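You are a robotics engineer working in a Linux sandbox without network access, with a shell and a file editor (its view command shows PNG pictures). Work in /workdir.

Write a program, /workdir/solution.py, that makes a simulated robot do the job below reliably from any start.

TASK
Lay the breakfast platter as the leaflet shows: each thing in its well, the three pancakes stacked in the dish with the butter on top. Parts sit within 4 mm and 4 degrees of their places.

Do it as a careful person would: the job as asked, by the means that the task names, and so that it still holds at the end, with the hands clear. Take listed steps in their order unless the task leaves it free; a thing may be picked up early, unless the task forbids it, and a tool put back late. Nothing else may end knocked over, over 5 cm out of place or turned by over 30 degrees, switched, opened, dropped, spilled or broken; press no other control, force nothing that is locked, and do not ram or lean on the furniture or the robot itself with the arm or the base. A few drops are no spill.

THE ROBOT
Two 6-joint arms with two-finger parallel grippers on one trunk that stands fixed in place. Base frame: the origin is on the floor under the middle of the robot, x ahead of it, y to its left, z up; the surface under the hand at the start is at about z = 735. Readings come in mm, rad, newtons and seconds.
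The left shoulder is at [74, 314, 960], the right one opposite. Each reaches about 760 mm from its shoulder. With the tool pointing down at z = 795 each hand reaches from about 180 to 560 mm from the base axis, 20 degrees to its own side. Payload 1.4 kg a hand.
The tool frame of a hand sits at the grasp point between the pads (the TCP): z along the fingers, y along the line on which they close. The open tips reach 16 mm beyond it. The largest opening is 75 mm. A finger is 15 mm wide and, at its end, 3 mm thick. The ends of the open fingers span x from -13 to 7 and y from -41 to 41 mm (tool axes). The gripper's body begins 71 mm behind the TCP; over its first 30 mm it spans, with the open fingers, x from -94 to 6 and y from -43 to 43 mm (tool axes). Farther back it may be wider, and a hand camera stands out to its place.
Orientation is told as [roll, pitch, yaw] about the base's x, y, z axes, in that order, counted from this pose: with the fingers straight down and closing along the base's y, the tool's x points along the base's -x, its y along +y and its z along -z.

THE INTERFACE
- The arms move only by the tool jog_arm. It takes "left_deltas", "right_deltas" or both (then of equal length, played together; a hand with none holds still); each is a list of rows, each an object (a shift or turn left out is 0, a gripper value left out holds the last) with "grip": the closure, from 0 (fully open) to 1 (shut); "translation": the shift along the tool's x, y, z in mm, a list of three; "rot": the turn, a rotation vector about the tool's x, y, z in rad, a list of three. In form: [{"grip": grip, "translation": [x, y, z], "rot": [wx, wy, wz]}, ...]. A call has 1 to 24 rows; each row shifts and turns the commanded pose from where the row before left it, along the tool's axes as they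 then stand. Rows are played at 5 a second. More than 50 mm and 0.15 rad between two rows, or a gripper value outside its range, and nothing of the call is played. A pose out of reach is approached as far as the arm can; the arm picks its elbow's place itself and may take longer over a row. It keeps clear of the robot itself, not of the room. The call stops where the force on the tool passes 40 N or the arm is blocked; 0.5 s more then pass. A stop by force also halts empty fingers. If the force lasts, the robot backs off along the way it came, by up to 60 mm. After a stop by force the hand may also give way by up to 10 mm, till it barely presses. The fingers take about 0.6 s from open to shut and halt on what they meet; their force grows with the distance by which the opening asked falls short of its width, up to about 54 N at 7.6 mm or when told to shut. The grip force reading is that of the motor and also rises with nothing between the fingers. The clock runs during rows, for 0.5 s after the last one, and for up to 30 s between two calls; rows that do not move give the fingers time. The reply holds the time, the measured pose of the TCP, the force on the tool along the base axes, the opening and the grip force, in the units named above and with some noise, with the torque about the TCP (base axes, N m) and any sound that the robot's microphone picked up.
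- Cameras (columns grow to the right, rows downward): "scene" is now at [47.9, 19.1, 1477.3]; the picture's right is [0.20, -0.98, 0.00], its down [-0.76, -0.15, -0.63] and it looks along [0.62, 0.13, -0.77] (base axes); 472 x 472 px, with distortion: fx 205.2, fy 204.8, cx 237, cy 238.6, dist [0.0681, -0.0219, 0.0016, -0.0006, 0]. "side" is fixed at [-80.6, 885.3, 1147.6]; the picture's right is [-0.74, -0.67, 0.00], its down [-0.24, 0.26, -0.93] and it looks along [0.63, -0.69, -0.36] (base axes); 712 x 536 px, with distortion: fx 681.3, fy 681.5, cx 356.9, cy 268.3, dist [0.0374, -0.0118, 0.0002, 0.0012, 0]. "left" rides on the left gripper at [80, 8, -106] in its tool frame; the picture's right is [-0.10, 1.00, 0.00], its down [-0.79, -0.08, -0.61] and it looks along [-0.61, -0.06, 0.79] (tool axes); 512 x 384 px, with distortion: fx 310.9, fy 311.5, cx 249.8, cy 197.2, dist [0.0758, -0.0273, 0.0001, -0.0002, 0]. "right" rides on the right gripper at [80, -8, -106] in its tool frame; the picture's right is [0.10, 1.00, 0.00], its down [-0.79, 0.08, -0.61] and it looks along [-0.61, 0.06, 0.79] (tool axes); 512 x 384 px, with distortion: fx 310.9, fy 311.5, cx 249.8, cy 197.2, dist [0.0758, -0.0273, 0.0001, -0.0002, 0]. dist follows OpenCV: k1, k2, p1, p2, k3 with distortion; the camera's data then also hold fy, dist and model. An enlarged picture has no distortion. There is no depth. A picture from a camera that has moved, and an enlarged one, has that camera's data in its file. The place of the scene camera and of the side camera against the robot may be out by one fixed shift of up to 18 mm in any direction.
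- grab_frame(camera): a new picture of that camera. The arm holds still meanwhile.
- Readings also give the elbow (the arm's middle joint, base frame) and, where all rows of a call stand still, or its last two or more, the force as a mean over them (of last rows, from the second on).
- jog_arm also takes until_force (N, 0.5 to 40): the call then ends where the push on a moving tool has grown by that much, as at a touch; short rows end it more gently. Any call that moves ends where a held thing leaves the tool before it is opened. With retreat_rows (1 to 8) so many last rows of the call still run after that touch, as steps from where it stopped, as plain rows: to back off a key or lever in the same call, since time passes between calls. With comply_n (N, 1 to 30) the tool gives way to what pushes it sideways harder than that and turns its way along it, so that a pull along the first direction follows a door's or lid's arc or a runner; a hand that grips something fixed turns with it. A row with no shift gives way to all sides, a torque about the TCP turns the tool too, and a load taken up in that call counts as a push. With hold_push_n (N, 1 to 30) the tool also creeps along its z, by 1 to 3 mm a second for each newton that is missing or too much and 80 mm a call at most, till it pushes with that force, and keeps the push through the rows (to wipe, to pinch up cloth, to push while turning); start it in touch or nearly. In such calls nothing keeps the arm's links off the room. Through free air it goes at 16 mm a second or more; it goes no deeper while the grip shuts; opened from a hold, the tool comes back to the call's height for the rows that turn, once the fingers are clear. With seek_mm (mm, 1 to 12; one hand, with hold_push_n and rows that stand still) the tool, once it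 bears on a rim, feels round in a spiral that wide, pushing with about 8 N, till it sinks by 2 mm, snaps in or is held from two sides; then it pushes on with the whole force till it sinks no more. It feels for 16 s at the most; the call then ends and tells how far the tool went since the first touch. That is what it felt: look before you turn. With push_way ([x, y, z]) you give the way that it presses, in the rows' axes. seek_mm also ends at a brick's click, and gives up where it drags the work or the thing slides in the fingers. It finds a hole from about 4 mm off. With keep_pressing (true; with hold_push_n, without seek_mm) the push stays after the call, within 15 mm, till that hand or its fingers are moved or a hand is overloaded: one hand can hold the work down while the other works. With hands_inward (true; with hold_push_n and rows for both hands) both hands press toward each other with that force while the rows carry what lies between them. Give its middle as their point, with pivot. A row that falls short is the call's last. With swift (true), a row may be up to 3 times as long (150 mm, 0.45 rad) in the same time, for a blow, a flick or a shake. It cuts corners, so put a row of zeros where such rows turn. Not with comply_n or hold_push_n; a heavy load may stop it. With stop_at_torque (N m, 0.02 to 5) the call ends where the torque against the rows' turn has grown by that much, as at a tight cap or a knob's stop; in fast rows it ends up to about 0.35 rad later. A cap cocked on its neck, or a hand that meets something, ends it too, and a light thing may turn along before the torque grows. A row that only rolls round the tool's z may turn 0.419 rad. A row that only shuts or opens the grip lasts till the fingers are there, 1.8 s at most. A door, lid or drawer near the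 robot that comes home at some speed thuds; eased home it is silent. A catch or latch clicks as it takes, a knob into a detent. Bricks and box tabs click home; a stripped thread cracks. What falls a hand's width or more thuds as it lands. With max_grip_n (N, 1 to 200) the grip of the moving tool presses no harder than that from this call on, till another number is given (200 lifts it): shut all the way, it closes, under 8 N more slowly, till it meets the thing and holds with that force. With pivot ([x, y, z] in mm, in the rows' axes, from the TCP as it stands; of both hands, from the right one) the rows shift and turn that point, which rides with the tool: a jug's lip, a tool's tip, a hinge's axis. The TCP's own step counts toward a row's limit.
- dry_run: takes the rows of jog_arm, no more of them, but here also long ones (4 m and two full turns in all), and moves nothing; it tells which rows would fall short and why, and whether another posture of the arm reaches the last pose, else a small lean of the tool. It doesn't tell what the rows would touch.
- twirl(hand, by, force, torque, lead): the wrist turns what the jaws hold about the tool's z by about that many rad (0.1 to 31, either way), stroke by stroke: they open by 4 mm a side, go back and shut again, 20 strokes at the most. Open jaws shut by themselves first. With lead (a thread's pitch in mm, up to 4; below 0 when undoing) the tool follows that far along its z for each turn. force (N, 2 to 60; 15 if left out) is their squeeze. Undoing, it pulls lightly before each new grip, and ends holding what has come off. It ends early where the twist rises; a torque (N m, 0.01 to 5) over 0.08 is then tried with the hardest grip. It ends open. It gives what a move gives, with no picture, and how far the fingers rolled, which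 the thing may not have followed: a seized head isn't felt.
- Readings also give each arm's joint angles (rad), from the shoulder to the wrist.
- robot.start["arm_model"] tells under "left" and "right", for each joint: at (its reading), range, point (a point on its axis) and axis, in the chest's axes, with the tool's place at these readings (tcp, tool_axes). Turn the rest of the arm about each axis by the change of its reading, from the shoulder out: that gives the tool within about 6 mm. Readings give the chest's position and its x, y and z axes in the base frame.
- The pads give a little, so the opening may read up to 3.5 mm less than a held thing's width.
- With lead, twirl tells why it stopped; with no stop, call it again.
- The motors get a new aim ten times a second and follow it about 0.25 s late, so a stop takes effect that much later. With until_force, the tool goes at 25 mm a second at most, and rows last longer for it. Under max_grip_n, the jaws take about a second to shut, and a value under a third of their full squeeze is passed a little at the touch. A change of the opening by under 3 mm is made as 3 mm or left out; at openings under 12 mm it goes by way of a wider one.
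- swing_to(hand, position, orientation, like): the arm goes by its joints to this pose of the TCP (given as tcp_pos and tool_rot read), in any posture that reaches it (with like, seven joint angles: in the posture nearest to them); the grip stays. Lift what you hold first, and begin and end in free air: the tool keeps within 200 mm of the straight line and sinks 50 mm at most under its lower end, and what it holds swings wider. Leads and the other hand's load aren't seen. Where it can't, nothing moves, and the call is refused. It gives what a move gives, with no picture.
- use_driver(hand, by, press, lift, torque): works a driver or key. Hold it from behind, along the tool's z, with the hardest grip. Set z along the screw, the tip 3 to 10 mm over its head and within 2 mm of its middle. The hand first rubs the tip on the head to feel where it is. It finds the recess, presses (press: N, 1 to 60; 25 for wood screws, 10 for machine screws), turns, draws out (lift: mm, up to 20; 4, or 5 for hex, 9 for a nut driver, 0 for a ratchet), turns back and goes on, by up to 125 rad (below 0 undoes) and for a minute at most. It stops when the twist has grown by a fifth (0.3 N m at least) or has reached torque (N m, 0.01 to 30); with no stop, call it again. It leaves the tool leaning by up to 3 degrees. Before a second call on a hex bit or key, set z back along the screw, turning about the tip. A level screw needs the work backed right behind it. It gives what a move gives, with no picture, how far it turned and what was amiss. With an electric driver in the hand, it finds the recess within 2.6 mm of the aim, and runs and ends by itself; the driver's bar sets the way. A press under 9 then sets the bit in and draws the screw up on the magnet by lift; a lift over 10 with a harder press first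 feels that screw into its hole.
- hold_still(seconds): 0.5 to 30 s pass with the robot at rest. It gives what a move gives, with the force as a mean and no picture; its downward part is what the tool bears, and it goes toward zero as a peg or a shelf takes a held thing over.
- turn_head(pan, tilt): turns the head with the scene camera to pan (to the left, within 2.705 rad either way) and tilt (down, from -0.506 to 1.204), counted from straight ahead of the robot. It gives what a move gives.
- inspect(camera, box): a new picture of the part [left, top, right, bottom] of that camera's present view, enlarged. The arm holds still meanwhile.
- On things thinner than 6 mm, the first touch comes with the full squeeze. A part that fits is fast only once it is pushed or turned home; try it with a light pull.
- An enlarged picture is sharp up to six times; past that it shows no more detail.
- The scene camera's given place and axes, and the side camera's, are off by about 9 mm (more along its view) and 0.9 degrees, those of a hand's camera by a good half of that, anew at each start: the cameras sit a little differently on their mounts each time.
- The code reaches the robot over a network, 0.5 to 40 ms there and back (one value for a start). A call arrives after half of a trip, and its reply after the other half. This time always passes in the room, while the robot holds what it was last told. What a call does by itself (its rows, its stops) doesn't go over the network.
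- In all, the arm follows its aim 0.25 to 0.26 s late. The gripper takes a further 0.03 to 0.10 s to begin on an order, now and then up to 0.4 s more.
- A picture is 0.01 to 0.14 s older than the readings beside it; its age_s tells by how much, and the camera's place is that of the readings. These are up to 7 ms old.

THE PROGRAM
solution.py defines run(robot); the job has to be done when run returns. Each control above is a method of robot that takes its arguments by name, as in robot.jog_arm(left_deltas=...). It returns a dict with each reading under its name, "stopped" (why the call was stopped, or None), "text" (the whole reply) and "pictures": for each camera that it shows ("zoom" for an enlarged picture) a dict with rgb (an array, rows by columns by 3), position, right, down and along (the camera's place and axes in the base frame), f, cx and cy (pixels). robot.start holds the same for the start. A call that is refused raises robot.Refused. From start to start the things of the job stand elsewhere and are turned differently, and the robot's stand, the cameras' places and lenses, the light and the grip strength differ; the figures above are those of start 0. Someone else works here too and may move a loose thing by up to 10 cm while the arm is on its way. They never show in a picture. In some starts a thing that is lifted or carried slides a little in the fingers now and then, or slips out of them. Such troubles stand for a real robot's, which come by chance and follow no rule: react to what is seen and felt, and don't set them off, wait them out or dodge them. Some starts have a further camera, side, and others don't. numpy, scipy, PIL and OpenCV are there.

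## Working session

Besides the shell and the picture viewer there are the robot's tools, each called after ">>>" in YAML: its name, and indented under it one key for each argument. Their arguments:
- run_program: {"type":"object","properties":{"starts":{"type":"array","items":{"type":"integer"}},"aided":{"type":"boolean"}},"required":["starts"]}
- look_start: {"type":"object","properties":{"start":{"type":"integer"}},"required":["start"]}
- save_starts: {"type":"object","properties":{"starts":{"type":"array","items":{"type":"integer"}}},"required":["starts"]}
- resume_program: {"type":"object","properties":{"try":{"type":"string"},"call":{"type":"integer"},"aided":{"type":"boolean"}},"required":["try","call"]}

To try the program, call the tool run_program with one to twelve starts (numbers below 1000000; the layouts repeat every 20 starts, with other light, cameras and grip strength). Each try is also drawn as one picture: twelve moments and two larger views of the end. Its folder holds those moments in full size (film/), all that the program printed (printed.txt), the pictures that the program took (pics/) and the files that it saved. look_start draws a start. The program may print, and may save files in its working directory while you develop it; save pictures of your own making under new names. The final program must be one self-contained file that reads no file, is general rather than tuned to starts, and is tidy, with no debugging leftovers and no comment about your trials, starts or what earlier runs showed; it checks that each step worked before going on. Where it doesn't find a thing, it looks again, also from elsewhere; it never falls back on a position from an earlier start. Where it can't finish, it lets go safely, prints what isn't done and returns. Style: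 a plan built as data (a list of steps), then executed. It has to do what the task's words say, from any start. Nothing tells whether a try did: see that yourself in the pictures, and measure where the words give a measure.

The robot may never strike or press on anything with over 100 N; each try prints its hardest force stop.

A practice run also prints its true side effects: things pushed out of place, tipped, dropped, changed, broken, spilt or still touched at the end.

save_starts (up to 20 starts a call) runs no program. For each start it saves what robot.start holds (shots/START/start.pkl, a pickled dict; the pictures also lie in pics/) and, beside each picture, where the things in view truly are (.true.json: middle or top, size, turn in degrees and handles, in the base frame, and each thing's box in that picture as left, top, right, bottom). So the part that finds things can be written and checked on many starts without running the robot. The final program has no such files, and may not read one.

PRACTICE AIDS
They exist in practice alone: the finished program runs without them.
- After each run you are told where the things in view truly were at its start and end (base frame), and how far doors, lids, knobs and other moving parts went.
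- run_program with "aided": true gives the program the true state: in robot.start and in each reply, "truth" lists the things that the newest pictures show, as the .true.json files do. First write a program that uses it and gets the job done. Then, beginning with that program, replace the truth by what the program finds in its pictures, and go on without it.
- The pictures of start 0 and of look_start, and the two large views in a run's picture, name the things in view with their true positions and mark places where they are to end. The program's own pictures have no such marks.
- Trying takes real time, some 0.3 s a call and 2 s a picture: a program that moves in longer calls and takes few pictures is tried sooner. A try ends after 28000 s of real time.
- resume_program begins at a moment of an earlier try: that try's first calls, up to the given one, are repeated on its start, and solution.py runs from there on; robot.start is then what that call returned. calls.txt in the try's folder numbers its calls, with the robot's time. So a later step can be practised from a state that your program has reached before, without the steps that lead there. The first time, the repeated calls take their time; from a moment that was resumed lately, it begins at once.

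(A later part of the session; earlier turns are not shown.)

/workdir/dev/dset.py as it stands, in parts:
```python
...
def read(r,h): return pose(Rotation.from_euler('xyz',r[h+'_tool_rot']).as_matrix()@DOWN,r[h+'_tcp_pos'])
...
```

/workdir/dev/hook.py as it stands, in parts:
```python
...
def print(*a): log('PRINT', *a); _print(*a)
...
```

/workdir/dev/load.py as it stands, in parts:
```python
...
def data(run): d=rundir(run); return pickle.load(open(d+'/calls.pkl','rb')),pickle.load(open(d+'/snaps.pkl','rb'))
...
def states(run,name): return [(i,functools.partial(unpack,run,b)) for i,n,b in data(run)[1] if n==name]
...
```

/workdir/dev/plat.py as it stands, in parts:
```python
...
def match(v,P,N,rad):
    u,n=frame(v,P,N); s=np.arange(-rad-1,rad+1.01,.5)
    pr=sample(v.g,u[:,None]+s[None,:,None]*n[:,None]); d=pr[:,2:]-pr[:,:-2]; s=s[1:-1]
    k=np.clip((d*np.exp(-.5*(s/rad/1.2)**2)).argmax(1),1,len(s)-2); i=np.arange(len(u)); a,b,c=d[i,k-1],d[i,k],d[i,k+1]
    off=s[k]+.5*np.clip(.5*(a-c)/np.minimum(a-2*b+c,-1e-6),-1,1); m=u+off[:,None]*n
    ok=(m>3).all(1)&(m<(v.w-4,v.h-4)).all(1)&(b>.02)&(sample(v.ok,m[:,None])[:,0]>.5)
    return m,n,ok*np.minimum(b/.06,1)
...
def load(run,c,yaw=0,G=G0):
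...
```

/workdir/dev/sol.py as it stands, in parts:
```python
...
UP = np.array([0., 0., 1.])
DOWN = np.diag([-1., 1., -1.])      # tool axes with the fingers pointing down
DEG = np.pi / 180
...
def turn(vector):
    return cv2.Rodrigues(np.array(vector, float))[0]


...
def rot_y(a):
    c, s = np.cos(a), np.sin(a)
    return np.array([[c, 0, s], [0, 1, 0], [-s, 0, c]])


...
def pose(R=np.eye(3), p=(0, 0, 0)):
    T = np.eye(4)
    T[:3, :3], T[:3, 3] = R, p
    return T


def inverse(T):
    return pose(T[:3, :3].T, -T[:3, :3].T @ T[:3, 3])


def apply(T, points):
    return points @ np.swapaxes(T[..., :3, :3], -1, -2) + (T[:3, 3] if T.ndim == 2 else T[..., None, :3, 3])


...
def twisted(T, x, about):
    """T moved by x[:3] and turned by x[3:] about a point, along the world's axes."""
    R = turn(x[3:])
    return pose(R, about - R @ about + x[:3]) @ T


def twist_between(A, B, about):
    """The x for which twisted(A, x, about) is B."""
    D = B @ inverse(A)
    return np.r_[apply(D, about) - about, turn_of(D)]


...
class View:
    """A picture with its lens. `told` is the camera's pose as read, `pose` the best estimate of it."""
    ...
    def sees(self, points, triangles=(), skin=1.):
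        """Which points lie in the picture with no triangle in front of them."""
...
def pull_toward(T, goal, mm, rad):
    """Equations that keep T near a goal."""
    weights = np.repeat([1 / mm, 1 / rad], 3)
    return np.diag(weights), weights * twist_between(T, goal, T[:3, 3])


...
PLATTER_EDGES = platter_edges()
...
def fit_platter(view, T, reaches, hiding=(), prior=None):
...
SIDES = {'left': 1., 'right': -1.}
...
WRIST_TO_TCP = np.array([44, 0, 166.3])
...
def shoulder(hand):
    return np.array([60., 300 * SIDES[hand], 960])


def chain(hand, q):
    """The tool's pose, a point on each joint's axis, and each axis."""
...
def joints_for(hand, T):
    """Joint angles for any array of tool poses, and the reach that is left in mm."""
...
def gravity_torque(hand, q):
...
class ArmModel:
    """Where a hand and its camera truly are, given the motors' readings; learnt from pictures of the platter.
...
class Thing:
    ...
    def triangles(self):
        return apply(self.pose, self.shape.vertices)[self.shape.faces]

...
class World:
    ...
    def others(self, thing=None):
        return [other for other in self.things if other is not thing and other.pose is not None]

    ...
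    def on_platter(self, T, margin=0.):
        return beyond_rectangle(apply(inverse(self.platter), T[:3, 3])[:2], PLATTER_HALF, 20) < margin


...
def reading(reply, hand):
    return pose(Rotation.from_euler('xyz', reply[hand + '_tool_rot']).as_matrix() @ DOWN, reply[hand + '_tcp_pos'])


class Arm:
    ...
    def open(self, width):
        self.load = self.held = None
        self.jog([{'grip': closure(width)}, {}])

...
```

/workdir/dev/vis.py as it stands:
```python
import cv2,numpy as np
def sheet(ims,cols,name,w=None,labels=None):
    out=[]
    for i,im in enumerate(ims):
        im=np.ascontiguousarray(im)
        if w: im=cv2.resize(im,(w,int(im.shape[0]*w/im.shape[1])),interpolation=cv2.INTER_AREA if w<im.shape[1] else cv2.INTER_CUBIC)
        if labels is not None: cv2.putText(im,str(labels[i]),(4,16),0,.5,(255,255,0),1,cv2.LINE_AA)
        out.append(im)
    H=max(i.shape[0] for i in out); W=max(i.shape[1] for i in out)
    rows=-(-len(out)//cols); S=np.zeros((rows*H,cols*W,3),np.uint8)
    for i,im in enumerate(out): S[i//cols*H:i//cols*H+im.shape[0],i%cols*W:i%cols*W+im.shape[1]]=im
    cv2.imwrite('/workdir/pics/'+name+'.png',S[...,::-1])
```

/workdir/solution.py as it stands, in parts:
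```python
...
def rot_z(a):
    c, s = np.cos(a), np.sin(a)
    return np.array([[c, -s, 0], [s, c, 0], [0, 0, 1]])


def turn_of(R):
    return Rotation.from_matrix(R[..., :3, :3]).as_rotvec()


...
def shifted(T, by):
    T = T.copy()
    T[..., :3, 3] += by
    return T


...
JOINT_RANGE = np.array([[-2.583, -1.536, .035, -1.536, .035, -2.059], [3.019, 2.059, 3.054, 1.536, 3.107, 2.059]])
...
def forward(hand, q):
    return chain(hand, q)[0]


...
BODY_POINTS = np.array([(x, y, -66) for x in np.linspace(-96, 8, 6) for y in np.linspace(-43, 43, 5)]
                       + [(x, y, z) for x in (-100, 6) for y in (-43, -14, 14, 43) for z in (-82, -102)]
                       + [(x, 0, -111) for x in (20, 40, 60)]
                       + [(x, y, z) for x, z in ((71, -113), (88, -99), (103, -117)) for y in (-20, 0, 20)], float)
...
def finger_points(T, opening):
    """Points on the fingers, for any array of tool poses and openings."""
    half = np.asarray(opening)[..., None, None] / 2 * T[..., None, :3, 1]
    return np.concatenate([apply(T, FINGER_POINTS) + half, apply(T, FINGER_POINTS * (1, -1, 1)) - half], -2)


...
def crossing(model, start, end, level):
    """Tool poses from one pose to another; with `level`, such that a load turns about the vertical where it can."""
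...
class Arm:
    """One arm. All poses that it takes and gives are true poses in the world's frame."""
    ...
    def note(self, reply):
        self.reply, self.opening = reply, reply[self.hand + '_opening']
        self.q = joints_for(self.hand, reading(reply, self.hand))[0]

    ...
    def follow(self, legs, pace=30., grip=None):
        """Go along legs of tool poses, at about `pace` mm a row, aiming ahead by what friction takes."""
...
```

View /workdir/pics/a.png

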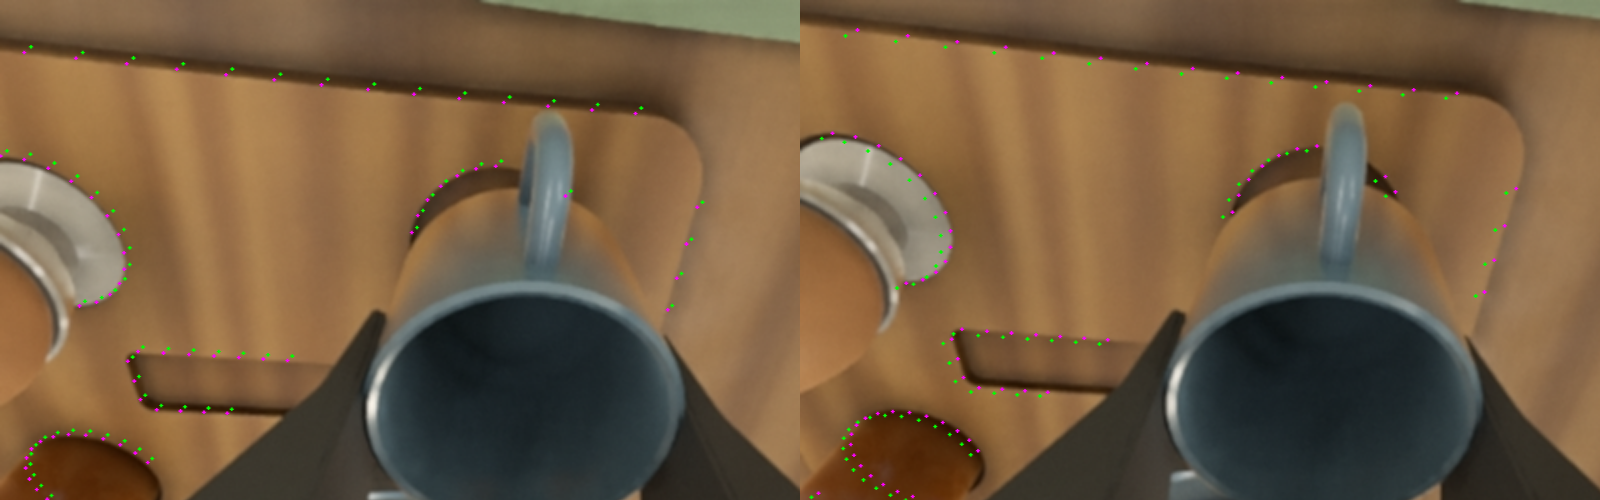

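```bash
cd /workdir && cat > dev/mkanch.py <<'E'
import sys; sys.path.insert(0,'/workdir/dev')
from load import *
for run in sys.argv[1:]:
    rows={'left':[],'right':[]}; plat=None
    for i,f in states(run,'anchor'):
        job,(arm,view)=f(); w=job.world
        if plat is None:
            plat=w.platter; cal={h:[(0,q,d,c,W,None,True) for q,d,c,W in m.sightings] for h,m in job.models.items()}; mounts={h:m.told_mount for h,m in job.models.items()}
        hiding=view.blockers+[t.triangles() for t in w.others() if w.on_platter(t.pose,60)]
        if view.sees(apply(w.platter,PLATTER_EDGES[0]),hiding).sum()<60: continue
        fit=fit_platter(view,w.platter,(5,4,3,2,1.5,1,.7),hiding,lambda T:pull_toward(T,w.platter,4,.8*DEG))
        if fit.match[0]<.7: continue
        lever=np.eye(6); lever[:3,3:]=np.cross(np.eye(3),view.pose[:3,3]-fit.pose[:3,3])
        cov=np.linalg.inv(lever.T@fit.information@lever)+np.diag([.35]*3+[.07*DEG]*3)**2
        rows[arm.hand].append((i,arm.q,arm.aim-arm.q,plat@inverse(fit.pose)@view.pose,np.linalg.cholesky(np.linalg.inv(cov)).T,arm.load and arm.load.kind,arm.in_step))
    pickle.dump({h:(mounts[h],cal[h]+rows[h],plat) for h in rows},open(f'/workdir/dev/anch_{run}.pkl','wb')); print(run,{h:len(r) for h,r in rows.items()})
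E
(python dev/mkanch.py 017_1 017_2 &  python dev/mkanch.py 017_3 017_18; wait)
cat > /tmp/kp.py <<'E'
import sys; sys.path.insert(0,'/workdir/dev')
from load import *
for run in ('017_1','017_2'):
    (st,calls),_=data(run)
    for hand in SIDES:
        cmd=reading(st,hand); D=[];Tq=[]
        for n,k,r in calls[:400]:
            if n=='swing_to' and k['hand']==hand: cmd=pose(Rotation.from_euler('xyz',k['orientation']).as_matrix()@DOWN,k['position'])
            if n!='jog_arm' or hand+'_deltas' not in k: continue
            for row in k[hand+'_deltas']: cmd=cmd@pose(turn(row.get('rot',(0,0,0))),row.get('translation',(0,0,0)))
            T=reading(r,hand); q=joints_for(hand,T)[0]; d=joints_for(hand,cmd)[0]-q
            _,P,ax=chain(hand,q); F=np.array(r[hand+'_contact_force']); M=np.array(r[hand+'_ft_torque'])
            D.append(d); Tq.append(np.cross(ax,T[:3,3]-P)@F/1000+ax@M)
        D=np.array(D);Tq=np.array(Tq)
        print(run,hand,len(D),'kp',[round(float(np.polyfit(D[:,j],Tq[:,j],1)[0]),1) for j in range(6)],'off',[round(float(np.polyfit(D[:,j],Tq[:,j],1)[1]),2) for j in range(6)],'r',[round(float(np.corrcoef(D[:,j],Tq[:,j])[0,1]),2) for j in range(6)])
E
python /tmp/kp.py
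```

```text
017_3 {'left': 56, 'right': 14}
017_18 {'left': 37, 'right': 21}
017_1 {'left': 35, 'right': 18}
017_2 {'left': 72, 'right': 56}
017_1 left 297 kp [-36.4, -18.3, -50.2, 5.6, -3.8, -2.7] off [-0.01, 0.11, 0.34, 0.23, 0.01, 0.01] r [-0.53, -0.47, -0.6, 0.09, -0.33, -0.28]
017_1 right 43 kp [-24.4, -2.5, -6.7, 31.9, 0.7, -0.9] off [-0.0, 0.12, 0.65, 0.76, 0.06, 0.07] r [-0.54, -0.08, -0.11, 0.47, 0.07, -0.11]
017_2 left 254 kp [-20.5, -11.6, -53.8, -3.9, -4.3, 0.5] off [0.11, 0.08, 0.87, 0.27, -0.0, -0.02] r [-0.38, -0.37, -0.57, -0.06, -0.37, 0.06]
017_2 right 86 kp [-25.9, -28.9, -22.7, 1.1, 1.7, -1.4] off [-0.03, -0.0, -0.11, 0.14, -0.02, -0.01] r [-0.35, -0.56, -0.36, 0.03, 0.13, -0.14]
```

```bash
cd /workdir && cat > dev/fitplay.py <<'E'
import sys; sys.path.insert(0,'/workdir/dev')
from load import *
from scipy.optimize import least_squares
MASS={'dish':.2,'cup':.12,'cruet':.1,'pot':.08,'egg':.055,'egg cup':.04}
def vfwd(hand,q):
    s=SIDES[hand]; n=len(q)
    def R(ax,a): return Rotation.from_rotvec(np.outer(a,ax)).as_matrix()
    M=R((0,0,1),-s*q[:,0]); p=np.tile(shoulder(hand),(n,1))
    for off,J in (((20,0,0),R((0,1,0),q[:,1])),((0,0,264),R((0,1,0),q[:,2]-np.pi/2)),((245,0,60),R((0,1,0),q[:,3])),((74,0,0),R((0,0,1),s*(q[:,4]-np.pi/2))),((0,0,0),R((1,0,0),-s*q[:,5]))):
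        p=p+M@np.array(off,float); M=M@J
    M=M@rot_y(np.pi/2); T=np.tile(np.eye(4),(n,1,1)); T[:,:3,:3]=M; T[:,:3,3]=p+M@WRIST_TO_TCP; return T
def load_all(runs):
    out=[]
    for run in runs:
        for hand,(mount,rows,plat) in pickle.load(open(f'/workdir/dev/anch_{run}.pkl','rb')).items():
            rows=[r for r in rows if r[6] and np.abs(r[2]).max()<.07]
            d=dict(run=run,hand=hand,mount=mount,i=np.array([r[0] for r in rows]),q=np.array([r[1] for r in rows]),d=np.array([r[2] for r in rows]),C=np.array([r[3] for r in rows]),W=np.array([r[4] for r in rows]),load=[r[5] for r in rows])
            d['g']=np.array([gravity_torque(hand,q) for q in d['q']])
            gl=[]
            for q,l in zip(d['q'],d['load']):
                T,P,ax=chain(hand,q); gl.append((np.cross(T[:3,3]-P,-UP)*ax).sum(1)*9.81e-3*MASS.get(l,.02 if l else 0))
            d['gl']=np.array(gl); out.append(d)
    return out
def pred(d,base,mnt,bend):
    return twisted(np.eye(4),base,shoulder(d['hand']))@vfwd(d['hand'],d['q']+bend)@d['mount']@pose(turn(mnt[3:]),mnt[:3])
def miss(d,P):
    return np.c_[P[:,:3,3]-d['C'][:,:3,3],Rotation.from_matrix(P[:,:3,:3]@d['C'][:,:3,:3].transpose(0,2,1)).as_rotvec()]
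def footerr(d,P):
    f=apply(inverse(d['mount']),np.array([0,0,50.])); return (P[:,:3,:3]@f+P[:,:3,3])-(d['C'][:,:3,:3]@f+d['C'][:,:3,3])
def fit(d,bendf,E,S):
    E=np.r_[ArmModel.EXPECTED[:3].ravel(),E]; S=np.r_[ArmModel.SPREAD[:3].ravel(),S]
    def P(z): v=E+S*z; return pred(d,v[:6],v[6:12],v[12:18]+bendf(d,v[18:]))
    def res(z):
        r=np.einsum('nij,nj->ni',d['W'],miss(d,P(z))); r=r/(1+(r**2).sum(1,keepdims=True)/40)**.25; return np.r_[r.ravel(),z]
    s=least_squares(res,np.zeros(len(E)),method='lm' if 0 else 'trf',max_nfev=12)
    return s.cost,(E+S*s.x)[18:],footerr(d,P(s.x)),miss(d,P(s.x))
if __name__=='__main__':
    D=load_all(['017_1','017_2','017_3','017_18'])
    E0,S0=ArmModel.EXPECTED[3:].ravel(),ArmModel.SPREAD[3:].ravel()
    def old(d,v): return v[:6]*d['g']+v[6:12]*np.tanh(d['d']/.004)
    def lin(d,v): return v[:6]*(d['g']+d['gl'])+v[6:12]*np.tanh(d['d']/.004)+v[12:18]*d['d']/.015
    def mk(kp,t0):
        def f(d,v):
            tau=d['g']+d['gl']-np.array([80,80,80,kp,kp,kp])*d['d']; return v[:6]*tau+v[6:12]*np.tanh(tau/np.array([.3,.3,.3,t0,t0,t0]))
        return f
    ms={'old':(old,E0,S0),'lin':(lin,np.r_[E0,np.zeros(6)],np.r_[S0,[.1*DEG]*6])}
    for kp in (5,10,20):
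        for t0 in (.03,.1): ms[f'tau{kp},{t0}']=(mk(kp,t0),DEG*np.r_[.05,.055,.03,.3,.3,.3,[.15]*6],DEG*np.r_[.05,.03,.06,.35,.35,.35,[.15]*6])
    for nm,(f,E,S) in ms.items():
        R=[fit(d,f,E,S) for d in D]; e=np.vstack([r[2] for r in R])
        print(nm,'cost %.0f'%sum(r[0] for r in R),'rms',np.sqrt((e**2).mean(0)),'med',np.median(np.linalg.norm(e[:,:2],axis=1)).round(2),np.round(np.mean([r[1] for r in R],0)/DEG,3).tolist(),flush=True)
E
time python dev/fitplay.py
```

```text
old cost 817 rms [0.73 0.7  0.46] med 0.73 [-0.0, 0.063, -0.006, 0.533, 0.772, 0.099, -0.156, -0.091, -0.006, -0.084, -0.09, -0.159]
lin cost 730 rms [0.69 0.66 0.42] med 0.68 [-0.0, 0.059, 0.002, 0.512, 0.729, 0.078, -0.135, -0.053, 0.002, -0.048, -0.076, -0.089, -0.032, -0.025, -0.025, -0.062, -0.028, -0.081]
tau5,0.03 cost 715 rms [0.69 0.65 0.44] med 0.62 [0.072, 0.043, 0.012, 0.447, 0.629, 0.391, 0.103, 0.159, 0.14, 0.086, 0.092, 0.157]
tau5,0.1 cost 701 rms [0.68 0.66 0.43] med 0.62 [0.073, 0.043, 0.013, 0.365, 0.52, 0.342, 0.103, 0.159, 0.142, 0.136, 0.135, 0.223]
tau10,0.03 cost 702 rms [0.67 0.67 0.43] med 0.61 [0.073, 0.043, 0.023, 0.389, 0.459, 0.476, 0.104, 0.154, 0.138, 0.078, 0.069, 0.104]
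tau10,0.1 cost 686 rms [0.66 0.66 0.43] med 0.62 [0.073, 0.043, 0.024, 0.335, 0.403, 0.34, 0.104, 0.153, 0.138, 0.118, 0.089, 0.144]
tau20,0.03 cost 716 rms [0.68 0.67 0.44] med 0.65 [0.073, 0.043, 0.03, 0.278, 0.267, 0.416, 0.104, 0.148, 0.138, 0.071, 0.048, 0.042]
tau20,0.1 cost 713 rms [0.67 0.68 0.45] med 0.64 [0.073, 0.043, 0.031, 0.261, 0.251, 0.32, 0.103, 0.148, 0.138, 0.084, 0.056, 0.079]
real	0m5.488s
user	0m9.578s
sys	0m0.071s
```

```bash
cd /workdir && cat > /tmp/b.py <<'E'
import sys; sys.path.insert(0,'/workdir/dev')
from fitplay import *
D=load_all(['017_1','017_2','017_3','017_18'])
def mk(kp,t0,K=80,T0=.3):
    def f(d,v):
        tau=d['g']+d['gl']-np.array([K,K,K,kp,kp,kp])*d['d']; return v[:6]*tau+v[6:12]*np.tanh(tau/np.array([T0,T0,T0,t0,t0,t0]))
    return f
E,S=DEG*np.r_[.05,.05,.04,.35,.35,.35,[.13]*6],DEG*np.r_[.05,.03,.04,.25,.25,.25,[.08]*6]
for a in ((10,.1,80,.3),(10,.2,80,.3),(10,.1,80,.1),(10,.1,80,.8),(10,.1,40,.1),(10,.1,160,.3)):
    print(a,sum(fit(d,mk(*a),E,S)[0] for d in D))
for d in D:
    c,v,e,m=fit(d,mk(10,.1),E,S); print(d['run'],d['hand'],len(e),'cost %.0f'%c,np.round(v/DEG,2),'rms',np.sqrt((e**2).mean(0)))
    for k in np.flatnonzero((np.linalg.norm(e,axis=1)>2.2)|np.isin(d['i'],(710,740))): print('    ',d['i'][k],d['load'][k],e[k].round(1),(m[k,3:]/DEG).round(2),'sig',np.sqrt(np.diag(np.linalg.inv(d['W'][k].T@d['W'][k])))[:3].round(1),'drive',(d['d'][k]*1000).round(),'g',(d['g'][k]+d['gl'][k])[3:5])
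E
python /tmp/b.py
```

```text
(10, 0.1, 80, 0.3) 695.2064721910223
(10, 0.2, 80, 0.3) 697.4502630487576
(10, 0.1, 80, 0.1) 713.5446648379728
(10, 0.1, 80, 0.8) 701.0721716293718
(10, 0.1, 40, 0.1) 734.6790386413425
(10, 0.1, 160, 0.3) 723.852636110642
017_1 left 45 cost 65 [0.1  0.04 0.05 0.39 0.43 0.49 0.1  0.13 0.12 0.16 0.11 0.14] rms [0.54 0.49 0.3 ]
017_1 right 28 cost 47 [0.04 0.05 0.01 0.31 0.37 0.38 0.17 0.13 0.14 0.1  0.14 0.14] rms [0.75 0.56 0.44]
     710 cup [ 1.3  1.5 -0.1] [ 0.07 -0.09 -0.04] sig [2.3 1.9 1.9] drive [  5. -44.  18. -11.   9. -18.] g [-0.11 -0.1 ]
     740 cup [-2.2 -0.5 -1. ] [ 0.18  0.06 -0.09] sig [2.5 2.  1.9] drive [  5.  16. -21.  21.   3. -18.] g [-0.1 -0.1]
017_2 left 81 cost 147 [0.12 0.05 0.03 0.17 0.46 0.25 0.04 0.12 0.12 0.15 0.01 0.12] rms [0.62 0.71 0.26]
     747 None [1.3 2.5 0.1] [0.03 0.14 0.14] sig [1.8 1.7 1.1] drive [ 13. -57.  13. -10.   4.   4.] g [-0.01 -0.03]
017_2 right 66 cost 60 [0.07 0.04 0.02 0.3  0.15 0.19 0.15 0.13 0.13 0.12 0.16 0.05] rms [0.45 0.37 0.27]
017_3 left 66 cost 229 [ 0.1   0.04  0.01  0.62  0.62  0.6  -0.01  0.13  0.13  0.06 -0.01  0.23] rms [1.05 1.02 0.77]
     0 None [-2.4  3.5 -1.1] [0.89 0.35 0.17] sig [0.8 0.8 1.1] drive [  0.  30. -24.  21.  15. -18.] g [0.41 0.  ]
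     297 None [0.1 2.5 0.8] [ 0.23 -0.02  0.3 ] sig [2.5 2.3 1.6] drive [-14.  25. -22.  16.  21. -23.] g [-0.19 -0.27]
     516 None [ 0.9 -0.1  3.4] [-0.43 -0.07  0.3 ] sig [1.4 2.1 1.4] drive [ -1. -49.  15.  -4.  -4.  -2.] g [-0.02  0.09]
     628 None [ 0.7 -2.8  1.1] [ 0.05 -0.15 -0.04] sig [2.7 2.4 1.2] drive [-16.  47. -56.  37.  35. -23.] g [ 0.21 -0.31]
     751 napkin [ 2.8 -0.8  0.9] [-0.13 -0.13 -0.22] sig [2.3 1.  1. ] drive [-26. -26.   5. -21.  -8. -27.] g [ 0.69 -0.04]
     792 napkin [ 3.4 -0.4  0.2] [ 0.21 -0.08 -0.18] sig [4.4 1.6 1.1] drive [-15.  29. -43.  41.  13.  13.] g [-0.13  0.02]
     933 napkin [ 4.3 -0.6 -0.7] [-0.12 -0.22 -0.22] sig [4.  1.8 1.1] drive [-14. -35.   5.  -5.  -4.  15.] g [-0.17  0.02]
017_3 right 24 cost 75 [0.03 0.04 0.02 0.42 0.35 0.6  0.13 0.14 0.13 0.19 0.14 0.24] rms [0.77 0.75 0.56]
     1143 fork [1.9 1.3 1.6] [-0.09 -0.17 -0.11] sig [1.2 1.6 2.3] drive [  2.  43. -54.  10.  14.  15.] g [ 0.33 -0.07]
017_18 left 47 cost 44 [0.1  0.04 0.02 0.25 0.41 0.26 0.11 0.13 0.12 0.09 0.1  0.08] rms [0.44 0.46 0.21]
     740 None [-0.5  0.4  0.3] [ 0.09 -0.06 -0.01] sig [2.5 2.2 1.3] drive [ -8.  28. -22.  14. -15. -16.] g [-0.07  0.03]
017_18 right 31 cost 29 [0.05 0.04 0.04 0.24 0.37 0.29 0.14 0.13 0.12 0.06 0.11 0.08] rms [0.32 0.57 0.4 ]
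```

```bash
cd /workdir && cat > /tmp/b.py <<'E'
import sys; sys.path.insert(0,'/workdir/dev')
from load import *
for run in ('017_1','017_2','017_3','017_18'):
    (st,calls),_=data(run); out=[]
    M={h:inverse(reading(st,h))@View(st['pictures'][h],h).told for h in SIDES}
    last={}
    for i,(n,k,r) in enumerate(calls,1):
        if n in('jog_arm','swing_to') and 'refused' not in r: last=r
        if n=='grab_frame':
            h=k['camera']; p=r['pictures'][h]
            u,_,vt=np.linalg.svd(np.stack([p['right'],p['down'],p['along']],1)); T=pose(u@vt,p['position'])@inverse(M[h])
            x=twist_between(reading(last,h),T,T[:3,3]); out.append((i,*x[:3],*(x[3:]/DEG)))
            if i==710: print({a:b for a,b in p.items() if a!='rgb'}, [a for a in r])
    out=np.array(out); n=np.linalg.norm(out[:,1:4],axis=1)
    print(run,len(out),'rms',np.sqrt((out[:,1:]**2).mean(0)),'>1mm',(n>1).sum()); print(out[(n>1.5)|np.isin(out[:,0],(710,740))][:8])
E
python /tmp/b.py
```

```text
{'position': array([ 357. , -191.2,  928.4]), 'right': array([-1.  , -0.06,  0.01]), 'down': array([-0.04,  0.81,  0.58]), 'along': array([-0.04,  0.58, -0.81]), 'f': 310.9, 'cx': 249.8, 'cy': 197.2, 'fy': 311.5, 'dist': array([ 0.08, -0.03,  0.  , -0.  ,  0.  ]), 'model': 'radial', 'age_s': 0.107} ['stopped', 'text', 'taken', 'pictures']
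017_1 93 rms [0.4  0.51 0.31 0.12 0.1  0.08] >1mm 13
[[710.     0.31  -0.41   0.06   0.04   0.14   0.1 ]
 [740.     0.21  -0.62   0.01  -0.04   0.2    0.08]]
017_2 173 rms [0.65 0.53 0.23 0.06 0.04 0.05] >1mm 40
[[ 12.     1.65  -1.1    0.05  -0.03   0.05   0.01]
 [ 27.     1.06  -1.43   0.38  -0.1    0.1    0.02]
 [ 34.     1.76  -0.91   0.47  -0.03  -0.05  -0.08]
 [408.     1.46  -0.55  -0.02  -0.1   -0.01   0.04]
 [412.     1.38  -0.65   0.25  -0.    -0.02   0.05]
 [452.     1.34  -0.65   0.22  -0.12  -0.01   0.02]
 [523.     1.51  -0.87   0.04  -0.07  -0.01   0.05]
 [525.     1.29  -1.42   0.42  -0.07  -0.01  -0.04]]
017_3 157 rms [0.71 0.64 0.32 0.06 0.06 0.04] >1mm 65
[[ 18.     1.35   1.09   0.28  -0.12  -0.04  -0.02]
 [ 36.     1.67   0.27   0.21  -0.13   0.02   0.04]
 [209.     0.68  -1.36  -0.16   0.05   0.06  -0.02]
 [223.     1.63   0.25   0.15  -0.06   0.08   0.03]
 [245.     1.88   0.27   0.07  -0.12   0.    -0.  ]
 [275.     0.98   1.13  -0.26  -0.07   0.07   0.07]
 [289.     1.07  -1.43   0.62   0.07   0.14   0.01]
 [297.     1.13   0.96   0.86  -0.13  -0.08  -0.03]]
017_18 98 rms [0.7  0.67 0.26 0.05 0.06 0.06] >1mm 30
[[ 12.    -1.07   1.6    0.18   0.     0.09  -0.05]
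 [ 22.    -0.97   1.3   -0.41  -0.     0.06  -0.07]
 [ 24.    -0.88   1.42  -0.52   0.01   0.07  -0.05]
 [ 31.    -1.2    0.88   0.34   0.01   0.03  -0.  ]
 [107.    -1.27   1.18   0.06  -0.04   0.12  -0.08]
 [119.    -1.31   1.25  -0.07   0.05   0.03  -0.07]
 [133.    -1.11   0.99   0.47  -0.01   0.    -0.05]
 [179.    -0.81   1.95   0.03   0.01   0.05  -0.09]]
```

```bash
cd /workdir && cat dev/build.sh && cat > dev/exp_body.py <<'E'


def run(robot):
    import pickle, time
    rng = np.random.default_rng(int(abs(robot.start['left_tcp_pos'][0] * 10)))
    out = {'creep': [], 'dry': [], 'truth': []}
    t0 = time.time()
    arms = {h: Arm(robot, h) for h in SIDES}
    for h, arm in arms.items():
        s = SIDES[h]
        arm.follow([crossing(arm.model, arm.tool, pose(DOWN, (400, 300 * s, 890)), False)])
    for h, arm in arms.items():
        s = SIDES[h]
        for target, pace in (((400, 180 * s, 900), 36), ((440, 240 * s, 880), 28), ((440, 240 * s, 900), 10), ((440, 240 * s, 885), 10), ((380, 300 * s, 890), 36)):
            arm.follow([crossing(arm.model, arm.tool, pose(DOWN, target), False)], pace)
            rows = [(arm.reply['time'], arm.aim - arm.q, reading(arm.reply, h)[:3, 3])]
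            out['truth'].append(arm.reply.get('truth'))
            for sec in (.5, .5, .5, 1, 3, 10):
                arm.note(robot.hold_still(seconds=sec)); rows.append((arm.reply['time'], arm.aim - arm.q, reading(arm.reply, h)[:3, 3]))
            out['creep'].append((h, rows))
    n = 0
    while time.time() - t0 < 600 and n < 1200:
        h = 'left' if n % 2 else 'right'; s = SIDES[h]; arm = arms[h]
        p = np.array([rng.uniform(175, 330), s * rng.uniform(-50, 560), rng.uniform(748, 790) + rng.choice([0, 0, 1]) * rng.uniform(0, 170)])
        T = pose(rot_z(rng.uniform(-np.pi, np.pi)) @ rot_y(rng.uniform(-.8, .8)) @ DOWN, p)
        q, spare = joints_for(h, T); mid = shifted(T, (100, 0, 50)); q2, spare2 = joints_for(h, mid)
        if min(spare, spare2) < 8 or ((np.array([q, q2]) < JOINT_RANGE[0] + .05) | (np.array([q, q2]) > JOINT_RANGE[1] - .05)).any(): continue
        pts = np.vstack([apply(T, BODY_POINTS), finger_points(T, 75.)])
        box = np.linalg.norm(np.maximum(np.abs(pts - (27, 0, 835)) - (128, 440, 30), 0), axis=1).min()
        col = (np.linalg.norm(pts[:, :2] - shoulder(h)[:2], axis=1) + np.maximum(850 - pts[:, 2], 0) + np.maximum(pts[:, 2] - 1010, 0)).min()
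        if not (0 < box < 45 or 50 < col < 120) or box == 0 or col < 40: continue
        cmd, rows = arm.command, []
        for P in [forward(h, x) for x in np.linspace(arm.aim, q2, 5)[1:]] + [T]:
            step = inverse(cmd) @ P; cmd = P
            rows.append({'translation': step[:3, 3].tolist(), 'rot': turn_of(step).tolist()})
        n += 1
        try: out['dry'].append((h, T, robot.dry_run(**{h + '_deltas': rows})['text']))
        except robot.Refused as e: out['dry'].append((h, T, 'REFUSED ' + str(e)))
    pickle.dump(out, open('exp.pkl', 'wb'))
    print(n, time.time() - t0)
E
cat dev/src/*.py dev/exp_body.py > solution.py; python -c "import ast;ast.parse(open('/workdir/solution.py').read())"
```

```text
#!/bin/bash
# usage: build.sh [extra.py]  -> dev/sol.py (library) and solution.py
cd /workdir/dev; cat src/*.py > sol.py; cat sol.py "$@" > ../solution.py
```

>>> run_program:
  starts: [1,2]
  aided: true

```text
start 1: the program ran to its end; ended at 217 s after 1272 calls; force stops 0; side effects: none; picture: runs/018_start1/film.png
truly, at the start (base frame, mm): breakfast platter middle [415.0, 25.0, 742.0], turned -90.0 degrees; blue pancake dish middle [497.0, 385.0, 756.0], turned -48.0 degrees; mini pancake middle [347.0, 433.0, 755.0], turned -93.0 degrees; mini pancake middle [336.0, 341.0, 755.0], turned -23.0 degrees; mini pancake middle [261.0, 487.0, 754.0], turned -85.0 degrees; butter cube middle [246.0, 271.0, 750.0], turned 105.0 degrees; white egg cup middle [431.0, 250.0, 762.0], turned 62.0 degrees; boiled egg middle [340.0, 221.0, 763.0], turned 46.0 degrees; blue coffee cup middle [515.0, -236.0, 772.0], turned -122.0 degrees; corked syrup cruet middle [390.0, -387.0, 788.0], turned 31.0 degrees; white jam pot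 middle [547.0, -414.0, 763.0], turned -60.0 degrees; jam pot lid middle [322.0, -392.0, 756.0], turned 85.0 degrees; rolled red napkin middle [341.0, -206.0, 759.0], turned -92.0 degrees; dessert fork middle [339.0, -266.0, 751.0], turned -90.0 degrees; egg spoon middle [337.0, -322.0, 751.0], turned -94.0 degrees; green prep board middle [400.0, -296.0, 739.0], turned -92.0 degrees
truly, at the end (base frame, mm): breakfast platter middle [415.0, 25.0, 742.0], turned -90.0 degrees; blue pancake dish middle [497.0, 385.0, 756.0], turned -48.0 degrees; mini pancake middle [347.0, 433.0, 755.0], turned -93.0 degrees; mini pancake middle [336.0, 341.0, 755.0], turned -23.0 degrees; mini pancake middle [261.0, 487.0, 754.0], turned -85.0 degrees; butter cube middle [246.0, 271.0, 750.0], turned 105.0 degrees; white egg cup middle [431.0, 250.0, 762.0], turned 62.0 degrees; boiled egg middle [340.0, 221.0, 763.0], turned 46.0 degrees; blue coffee cup middle [515.0, -236.0, 772.0], turned -122.0 degrees; corked syrup cruet middle [390.0, -387.0, 788.0], turned 31.0 degrees; white jam pot middle [547.0, -414.0, 763.0], turned -60.0 degrees; jam pot lid middle [322.0, -392.0, 756.0], turned 85.0 degrees; rolled red napkin middle [341.0, -206.0, 759.0], turned -92.0 degrees; dessert fork middle [339.0, -266.0, 751.0], turned -90.0 degrees; egg spoon middle [337.0, -322.0, 751.0], turned -94.0 degrees; green prep board middle [400.0, -296.0, 739.0], turned -92.0 degrees
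1200 220.5775649547577

start 2: the program ran to its end; ended at 216 s after 1272 calls; force stops 0; side effects: none; picture: runs/018_start2/film.png
truly, at the start (base frame, mm): breakfast platter middle [413.0, 66.0, 742.0], turned -90.0 degrees; blue pancake dish middle [489.0, 510.0, 756.0], turned 67.0 degrees; mini pancake middle [357.0, 477.0, 755.0], turned -90.0 degrees; mini pancake middle [350.0, 385.0, 755.0], turned -20.0 degrees; mini pancake middle [261.0, 503.0, 755.0], turned 27.0 degrees; butter cube middle [270.0, 368.0, 750.0], turned -80.0 degrees; white egg cup middle [458.0, 344.0, 762.0], turned -178.0 degrees; boiled egg middle [580.0, 197.0, 755.0], turned -79.0 degrees; blue coffee cup middle [511.0, -196.0, 772.0], turned 175.0 degrees; corked syrup cruet middle [469.0, -281.0, 788.0], turned -21.0 degrees; white jam pot middle [542.0, -358.0, 763.0], turned 86.0 degrees; jam pot lid middle [304.0, -361.0, 756.0], turned -66.0 degrees; rolled red napkin middle [297.0, -175.0, 759.0], turned -94.0 degrees; dessert fork middle [327.0, -227.0, 751.0], turned -88.0 degrees; egg spoon middle [327.0, -283.0, 751.0], turned -92.0 degrees; green prep board middle [395.0, 403.0, 746.0], turned -90.0 degrees
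truly, at the end (base frame, mm): breakfast platter middle [413.0, 66.0, 742.0], turned -90.0 degrees; blue pancake dish middle [489.0, 510.0, 756.0], turned 67.0 degrees; mini pancake middle [357.0, 477.0, 755.0], turned -90.0 degrees; mini pancake middle [350.0, 385.0, 755.0], turned -20.0 degrees; mini pancake middle [261.0, 503.0, 755.0], turned 27.0 degrees; butter cube middle [270.0, 368.0, 750.0], turned -80.0 degrees; white egg cup middle [458.0, 344.0, 762.0], turned -178.0 degrees; boiled egg middle [580.0, 197.0, 755.0], turned -79.0 degrees; blue coffee cup middle [511.0, -196.0, 772.0], turned 175.0 degrees; corked syrup cruet middle [469.0, -281.0, 788.0], turned -21.0 degrees; white jam pot middle [542.0, -358.0, 763.0], turned 86.0 degrees; jam pot lid middle [304.0, -361.0, 756.0], turned -66.0 degrees; rolled red napkin middle [297.0, -175.0, 759.0], turned -94.0 degrees; dessert fork middle [327.0, -227.0, 751.0], turned -88.0 degrees; egg spoon middle [327.0, -283.0, 751.0], turned -92.0 degrees; green prep board middle [389.0, -255.0, 739.0], turned -90.0 degrees
1200 221.7754786014557
```

```bash
cd /workdir && cat > /tmp/b.py <<'E'
import sys; sys.path.insert(0,'/workdir/dev')
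from load import *
import re,collections
for s in (1,2):
    o=pickle.load(open(f'runs/018_start{s}/exp.pkl','rb'))
    for h,rows in o['creep'][:7]:
        print(h,'drive',(rows[0][1]*1000).round(),'->',(rows[-1][1]*1000).round(),' '.join('%.1f:%s'%(r[0]-rows[0][0],np.round(r[2]-rows[0][2],1)) for r in rows[1:]).replace('  ',' '))
    print([None if t is None else len(t) for t in o['truth']])
    c=collections.Counter(re.sub(r'[-\d.]+','#',t)[:200] for h,T,t in o['dry'])
    for k,v in c.most_common(6): print(v,k)
print(o['truth'][0][0])
E
python /tmp/b.py
```

```text
left drive [ -6.  29. -37.  24. -11.  12.] -> [ -6.  26. -30.  21. -11.   7.] 1.0:[-0.2 0.  0. ] 2.0:[-0.1 0.  0. ] 3.1:[ 0. -0.1 0. ] 4.6:[ 0.1 -0.1 0.1] 8.1:[ 0.4 -0.3 0.1] 18.6:[ 1. -0.8 0.4]
left drive [ -3.  24. -23.   4. -10. -16.] -> [ -3.  22. -17.   5. -10. -12.] 1.0:[0.2 0.1 0. ] 2.0:[0.3 0.1 0.1] 3.1:[0.4 0.1 0.1] 4.5:[0.7 0.1 0.2] 8.1:[1. 0. 0.3] 18.6:[1.6 0.1 0.3]
left drive [ -0. -34. -19.   8.  -9. -13.] -> [ -1. -29. -13.   7.  -8. -12.] 1.0:[-0.2 0.  0.3] 2.0:[-0.1 0.  0.5] 3.0:[0.1 0. 0.6] 4.5:[0.3 0. 0.9] 8.0:[ 0.6 -0.2 1.4] 18.5:[ 1.6 -0.6 3.2]
left drive [  2.  23.  15. -11.  -6.  -9.] -> [  2.  21.   9. -11.  -6.  -9.] 1.0:[ 0.  0.1 -0.4] 2.0:[-0.1 0.1 -0.5] 3.0:[-0.1 0. -0.4] 4.5:[-0.2 0. -0.6] 8.0:[-0.4 -0.1 -1.1] 18.5:[-1.5 0.3 -2. ]
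left drive [  3. -27.  18. -15.  -4.  -8.] -> [  5. -22.  11. -10.  -4.  -3.] 1.0:[ 0.5 0.3 -0.2] 2.0:[ 0.4 0.3 -0.2] 3.0:[ 0.3 0.3 -0.2] 4.5:[ 0.2 0.4 -0.2] 8.0:[ 0.  0.5 -0.2] 18.5:[-0.6 0.9 -0.1]
right drive [  1.  30. -31.  18.   7.  12.] -> [  1.  26. -23.  14.   7.   7.] 1.0:[-0.2 0.1 0. ] 2.1:[-0.1 0.1 0. ] 3.1:[0. 0.1 0. ] 4.6:[0.1 0.2 0.1] 8.1:[0.4 0.3 0.1] 18.6:[1.1 0.5 0.6]
right drive [ -3.  21. -10. -20.   2. -18.] -> [ -2.  18.  -3. -20.   3. -13.] 1.0:[ 0.1 -0.2 0.1] 2.0:[ 0.3 -0.2 0.1] 3.1:[ 0.4 -0.2 0.1] 4.6:[ 0.5 -0.2 0.1] 8.1:[ 0.9 -0.2 0.5] 18.6:[ 1.8 -0.3 0.4]
[16, 16, 16, 16, 16, 16, 16, 16, 16, 16]
1044 every row is in reach
74 right hand would fall short: row # (row #: the arm would meet the robot's body; short by # mm and # rad; no clear posture reaches the last pose from here; it does with the tool turned by [#, #, #] rad
62 left hand would fall short: row # (row #: the arm would meet the robot's body; short by # mm and # rad; no clear posture reaches the last pose from here; it does with the tool turned by [#, #, #] rad 
11 left hand would fall short: row # (row #: the arm would meet the robot's body; short by # mm and # rad; no clear posture reaches the last pose from here)
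6 right hand would fall short: row # (row #: the arm would meet the robot's body; short by # mm and # rad; no clear posture reaches the last pose from here)
3 right hand would fall short: row # (row #: the arm would meet the robot's body; short by # mm and # rad; another posture of the arm reaches the last pose)
left drive [  2.  21. -22.  13.   5.  20.] -> [  2.  19. -17.  14.   4.  15.] 1.0:[-0.5 -0.1 0.2] 2.0:[-0.4 -0.2 0.2] 3.0:[-0.3 -0.2 0.2] 4.6:[-0.1 -0.2 0.3] 8.1:[ 0.2 -0.4 0.3] 18.6:[ 1.2 -0.5 0.2]
left drive [ -5.  23. -23.  -4.  10. -16.] -> [ -5.  21. -16.  -3.  10. -11.] 1.0:[0.2 0.2 0.1] 2.0:[0.3 0.2 0.1] 3.0:[0.4 0.2 0.1] 4.5:[0.8 0.1 0. ] 8.0:[1.2 0.1 0.1] 18.5:[2. 0.3 0.4]
left drive [ -3. -37. -14.   9.   7.  -9.] -> [ -3. -33.  -8.   8.   7.  -9.] 1.0:[-0.1 0.1 0.2] 2.0:[0. 0.1 0.4] 3.0:[0.1 0.1 0.5] 4.5:[ 0. -0.1 0.7] 8.0:[ 0.4 -0.1 1.2] 18.5:[ 1.5 -0.1 2.7]
left drive [ -2. -25.  18. -17.   3.  -6.] -> [ -2. -23.  14. -16.   3.  -6.] 1.0:[ 0.1 0. -0.1] 2.0:[ 0.1 0. -0.1] 3.1:[ 0.  0. -0.1] 4.6:[-0.1 0. -0.1] 8.1:[-0.3 0.1 -0.1] 18.6:[-0.6 -0.1 0.2]
left drive [ -7. -30.  14. -13.   0. -13.] -> [ -6. -27.   9.  -7.  -1. -10.] 1.0:[ 0.9 0. -0.6] 2.0:[ 0.8 0. -0.6] 3.0:[ 0.8 0. -0.6] 4.5:[ 0.7 0. -0.6] 8.0:[ 0.4 0.1 -0.6] 18.6:[ 0.1 0.4 -0.3]
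right drive [  5.  21. -16.   9.  -8.  18.] -> [  5.  18. -10.   8.  -8.  13.] 1.0:[-0.3 0.1 0.1] 2.0:[-0.2 0.2 0.1] 3.0:[-0.1 0.2 0.1] 4.5:[0. 0.3 0.2] 8.0:[0.3 0.4 0.3] 18.5:[1.1 0.7 0.5]
right drive [  2.  20. -14. -14.  -4. -13.] -> [  1.  17.  -6. -14.  -5. -10.] 1.0:[ 0.2 -0.1 0. ] 2.1:[ 0.3 -0.1 0.1] 3.1:[ 0.5 -0.1 0.1] 4.6:[0.7 0. 0.2] 8.1:[1.1 0.1 0.3] 18.6:[2.1 0.3 0.4]
[16, 16, 16, 16, 16, 16, 16, 16, 16, 16]
1036 every row is in reach
78 right hand would fall short: row # (row #: the arm would meet the robot's body; short by # mm and # rad; no clear posture reaches the last pose from here; it does with the tool turned by [#, #, #] rad
72 left hand would fall short: row # (row #: the arm would meet the robot's body; short by # mm and # rad; no clear posture reaches the last pose from here; it does with the tool turned by [#, #, #] rad 
7 left hand would fall short: row # (row #: the arm would meet the robot's body; short by # mm and # rad; no clear posture reaches the last pose from here)
6 right hand would fall short: row # (row #: the arm would meet the robot's body; short by # mm and # rad; no clear posture reaches the last pose from here)
1 right hand would fall short: row # (row #: the arm would meet the robot's body; short by # mm and # rad; another posture of the arm reaches the last pose)
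{'name': 'breakfast platter', 'centre': [413.0, 66.0, 742.0], 'size': [360.0, 230.0, 15.0], 'yaw': -90.0, 'tilt': 0, 'foot_top_z': [735.0, 750.0]}
```

```bash
cd /workdir && cat > /tmp/b.py <<'E'
import sys; sys.path.insert(0,'/workdir/dev')
from load import *
for run in ('017_1','017_2','017_18'):
  (st,calls),_=data(run)
  for hand in SIDES:
    out=[];last={};cmd=reading(st,hand)
    M=inverse(reading(st,hand))@View(st['pictures'][hand],hand).told
    for i,(n,k,r) in enumerate(calls[:500],1):
        if n=='swing_to' and k['hand']==hand: cmd=pose(Rotation.from_euler('xyz',k['orientation']).as_matrix()@DOWN,k['position'])
        if n=='jog_arm':
            for row in k.get(hand+'_deltas',[]): cmd=cmd@pose(turn(row.get('rot',(0,0,0))),row.get('translation',(0,0,0)))
        if n in('jog_arm','swing_to') and 'refused' not in r: last=r
        if n=='grab_frame' and k['camera']==hand:
            p=r['pictures'][hand]
            u,_,vt=np.linalg.svd(np.stack([p['right'],p['down'],p['along']],1)); T=pose(u@vt,p['position'])@inverse(M)
            q0=joints_for(hand,reading(last,hand))[0]
            out.append(np.r_[(inverse(reading(last,hand))@T)[:3,3],1000*(joints_for(hand,T)[0]-q0),1000*(joints_for(hand,cmd)[0]-q0)])
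    out=np.array(out); print(run,hand,len(out),'tool mean',out[:,:3].mean(0),'sd',out[:,:3].std(0),'dq sd',out[:,3:9].std(0),'corr',np.array([np.corrcoef(out[:,3+j],out[:,9+j])[0,1] for j in range(6)]))
print(calls[11][2]['text'],calls[11][2]['taken'], calls[10][2]['time'])
E
python /tmp/b.py
```

```text
017_1 left 49 tool mean [ 0.23 -0.41 -0.29] sd [0.41 0.32 0.18] dq sd [1.14 3.56 5.83 3.73 1.39 1.41] corr [-0.22 -0.08 -0.25 -0.24 -0.24  0.43]
017_1 right 13 tool mean [ 0.19 -0.12 -0.14] sd [0.25 0.25 0.17] dq sd [1.14 2.   3.28 3.58 2.03 1.75] corr [-0.5  -0.45 -0.47 -0.48 -0.88  0.7 ]
017_2 left 44 tool mean [0.06 0.35 0.04] sd [0.58 0.74 0.28] dq sd [1.71 2.66 4.74 2.6  1.21 1.83] corr [-0.39  0.29  0.23  0.19 -0.13  0.41]
017_2 right 23 tool mean [-0.13  0.27  0.24] sd [0.31 0.39 0.17] dq sd [0.9  1.9  3.23 1.77 0.8  1.28] corr [-0.19 -0.31 -0.18 -0.13 -0.13  0.15]
017_18 left 37 tool mean [ 0.2  -0.95 -0.22] sd [0.62 0.72 0.3 ] dq sd [1.24 3.8  7.02 3.3  0.82 1.44] corr [ 0.38 -0.16 -0.47 -0.51 -0.39  0.3 ]
017_18 right 30 tool mean [ 0.05 -0.32  0.26] sd [0.33 0.57 0.21] dq sd [1.11 1.01 1.69 1.49 0.92 1.57] corr [-0.34  0.04  0.11 -0.19 -0.11  0.53]
taken  37.8
```

```bash
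cd /workdir && cat > /tmp/b.py <<'E'
import sys; sys.path.insert(0,'/workdir/dev')
from load import *
from scipy.optimize import least_squares
for run in ('017_1','017_2','017_18'):
  (st,calls),_=data(run)
  for hand in SIDES:
    A=[];B=[];last={}
    M=inverse(reading(st,hand))@View(st['pictures'][hand],hand).told
    for i,(n,k,r) in enumerate(calls,1):
        if n in('jog_arm','swing_to') and 'refused' not in r: last=r
        if n=='grab_frame' and k['camera']==hand:
            p=r['pictures'][hand]; u,_,vt=np.linalg.svd(np.stack([p['right'],p['down'],p['along']],1)); B.append(pose(u@vt,p['position'])); A.append(reading(last,hand))
    def res(x): return np.concatenate([twist_between(twisted(np.eye(4),x[:6],shoulder(hand))@a@M@pose(turn(x[9:]),x[6:9]),b,b[:3,3])*(1,1,1,150,150,150) for a,b in zip(A,B)])
    s=least_squares(res,np.zeros(12),x_scale=[1,1,1,.01,.01,.01]*2); r=s.fun.reshape(-1,6)
    print(run,hand,len(A),'rms',np.sqrt((r**2).mean(0)),'max',np.abs(r).max(0)[:3],s.x*([1,1,1,57,57,57]*2))
E
python /tmp/b.py
```

```text
017_1 left 57 rms [0.16 0.16 0.18 0.12 0.1  0.1 ] max [0.37 0.4  0.48] [ 0.17  0.79  0.36 -0.05  0.06 -0.01 -0.75 -0.19 -0.02 -0.1   0.07 -0.04]
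017_1 right 36 rms [0.21 0.17 0.2  0.14 0.11 0.11] max [0.5  0.4  0.56] [ 0.35 -0.12  0.99 -0.05  0.05  0.01 -0.34 -0.56  0.18 -0.08  0.12 -0.01]
017_2 left 96 rms [0.16 0.17 0.16 0.11 0.09 0.1 ] max [0.44 0.39 0.44] [ 0.52 -0.94  0.1  -0.02 -0.    0.01  0.74 -0.61 -0.35 -0.03 -0.01 -0.01]
017_2 right 77 rms [0.18 0.19 0.17 0.11 0.09 0.11] max [0.55 0.43 0.56] [-0.28 -0.17  0.9  -0.02  0.   -0.    0.31 -0.42  0.98  0.01 -0.03  0.04]
017_18 left 55 rms [0.15 0.17 0.17 0.08 0.1  0.1 ] max [0.48 0.42 0.43] [-0.13  1.05  0.11  0.    0.01 -0.01 -0.84  0.17  0.08 -0.03 -0.05  0.  ]
017_18 right 43 rms [0.16 0.15 0.18 0.1  0.09 0.09] max [0.35 0.38 0.47] [ 0.37  0.17  0.97 -0.01  0.01 -0.01 -0.27 -0.87  0.59 -0.03  0.03 -0.09]
```

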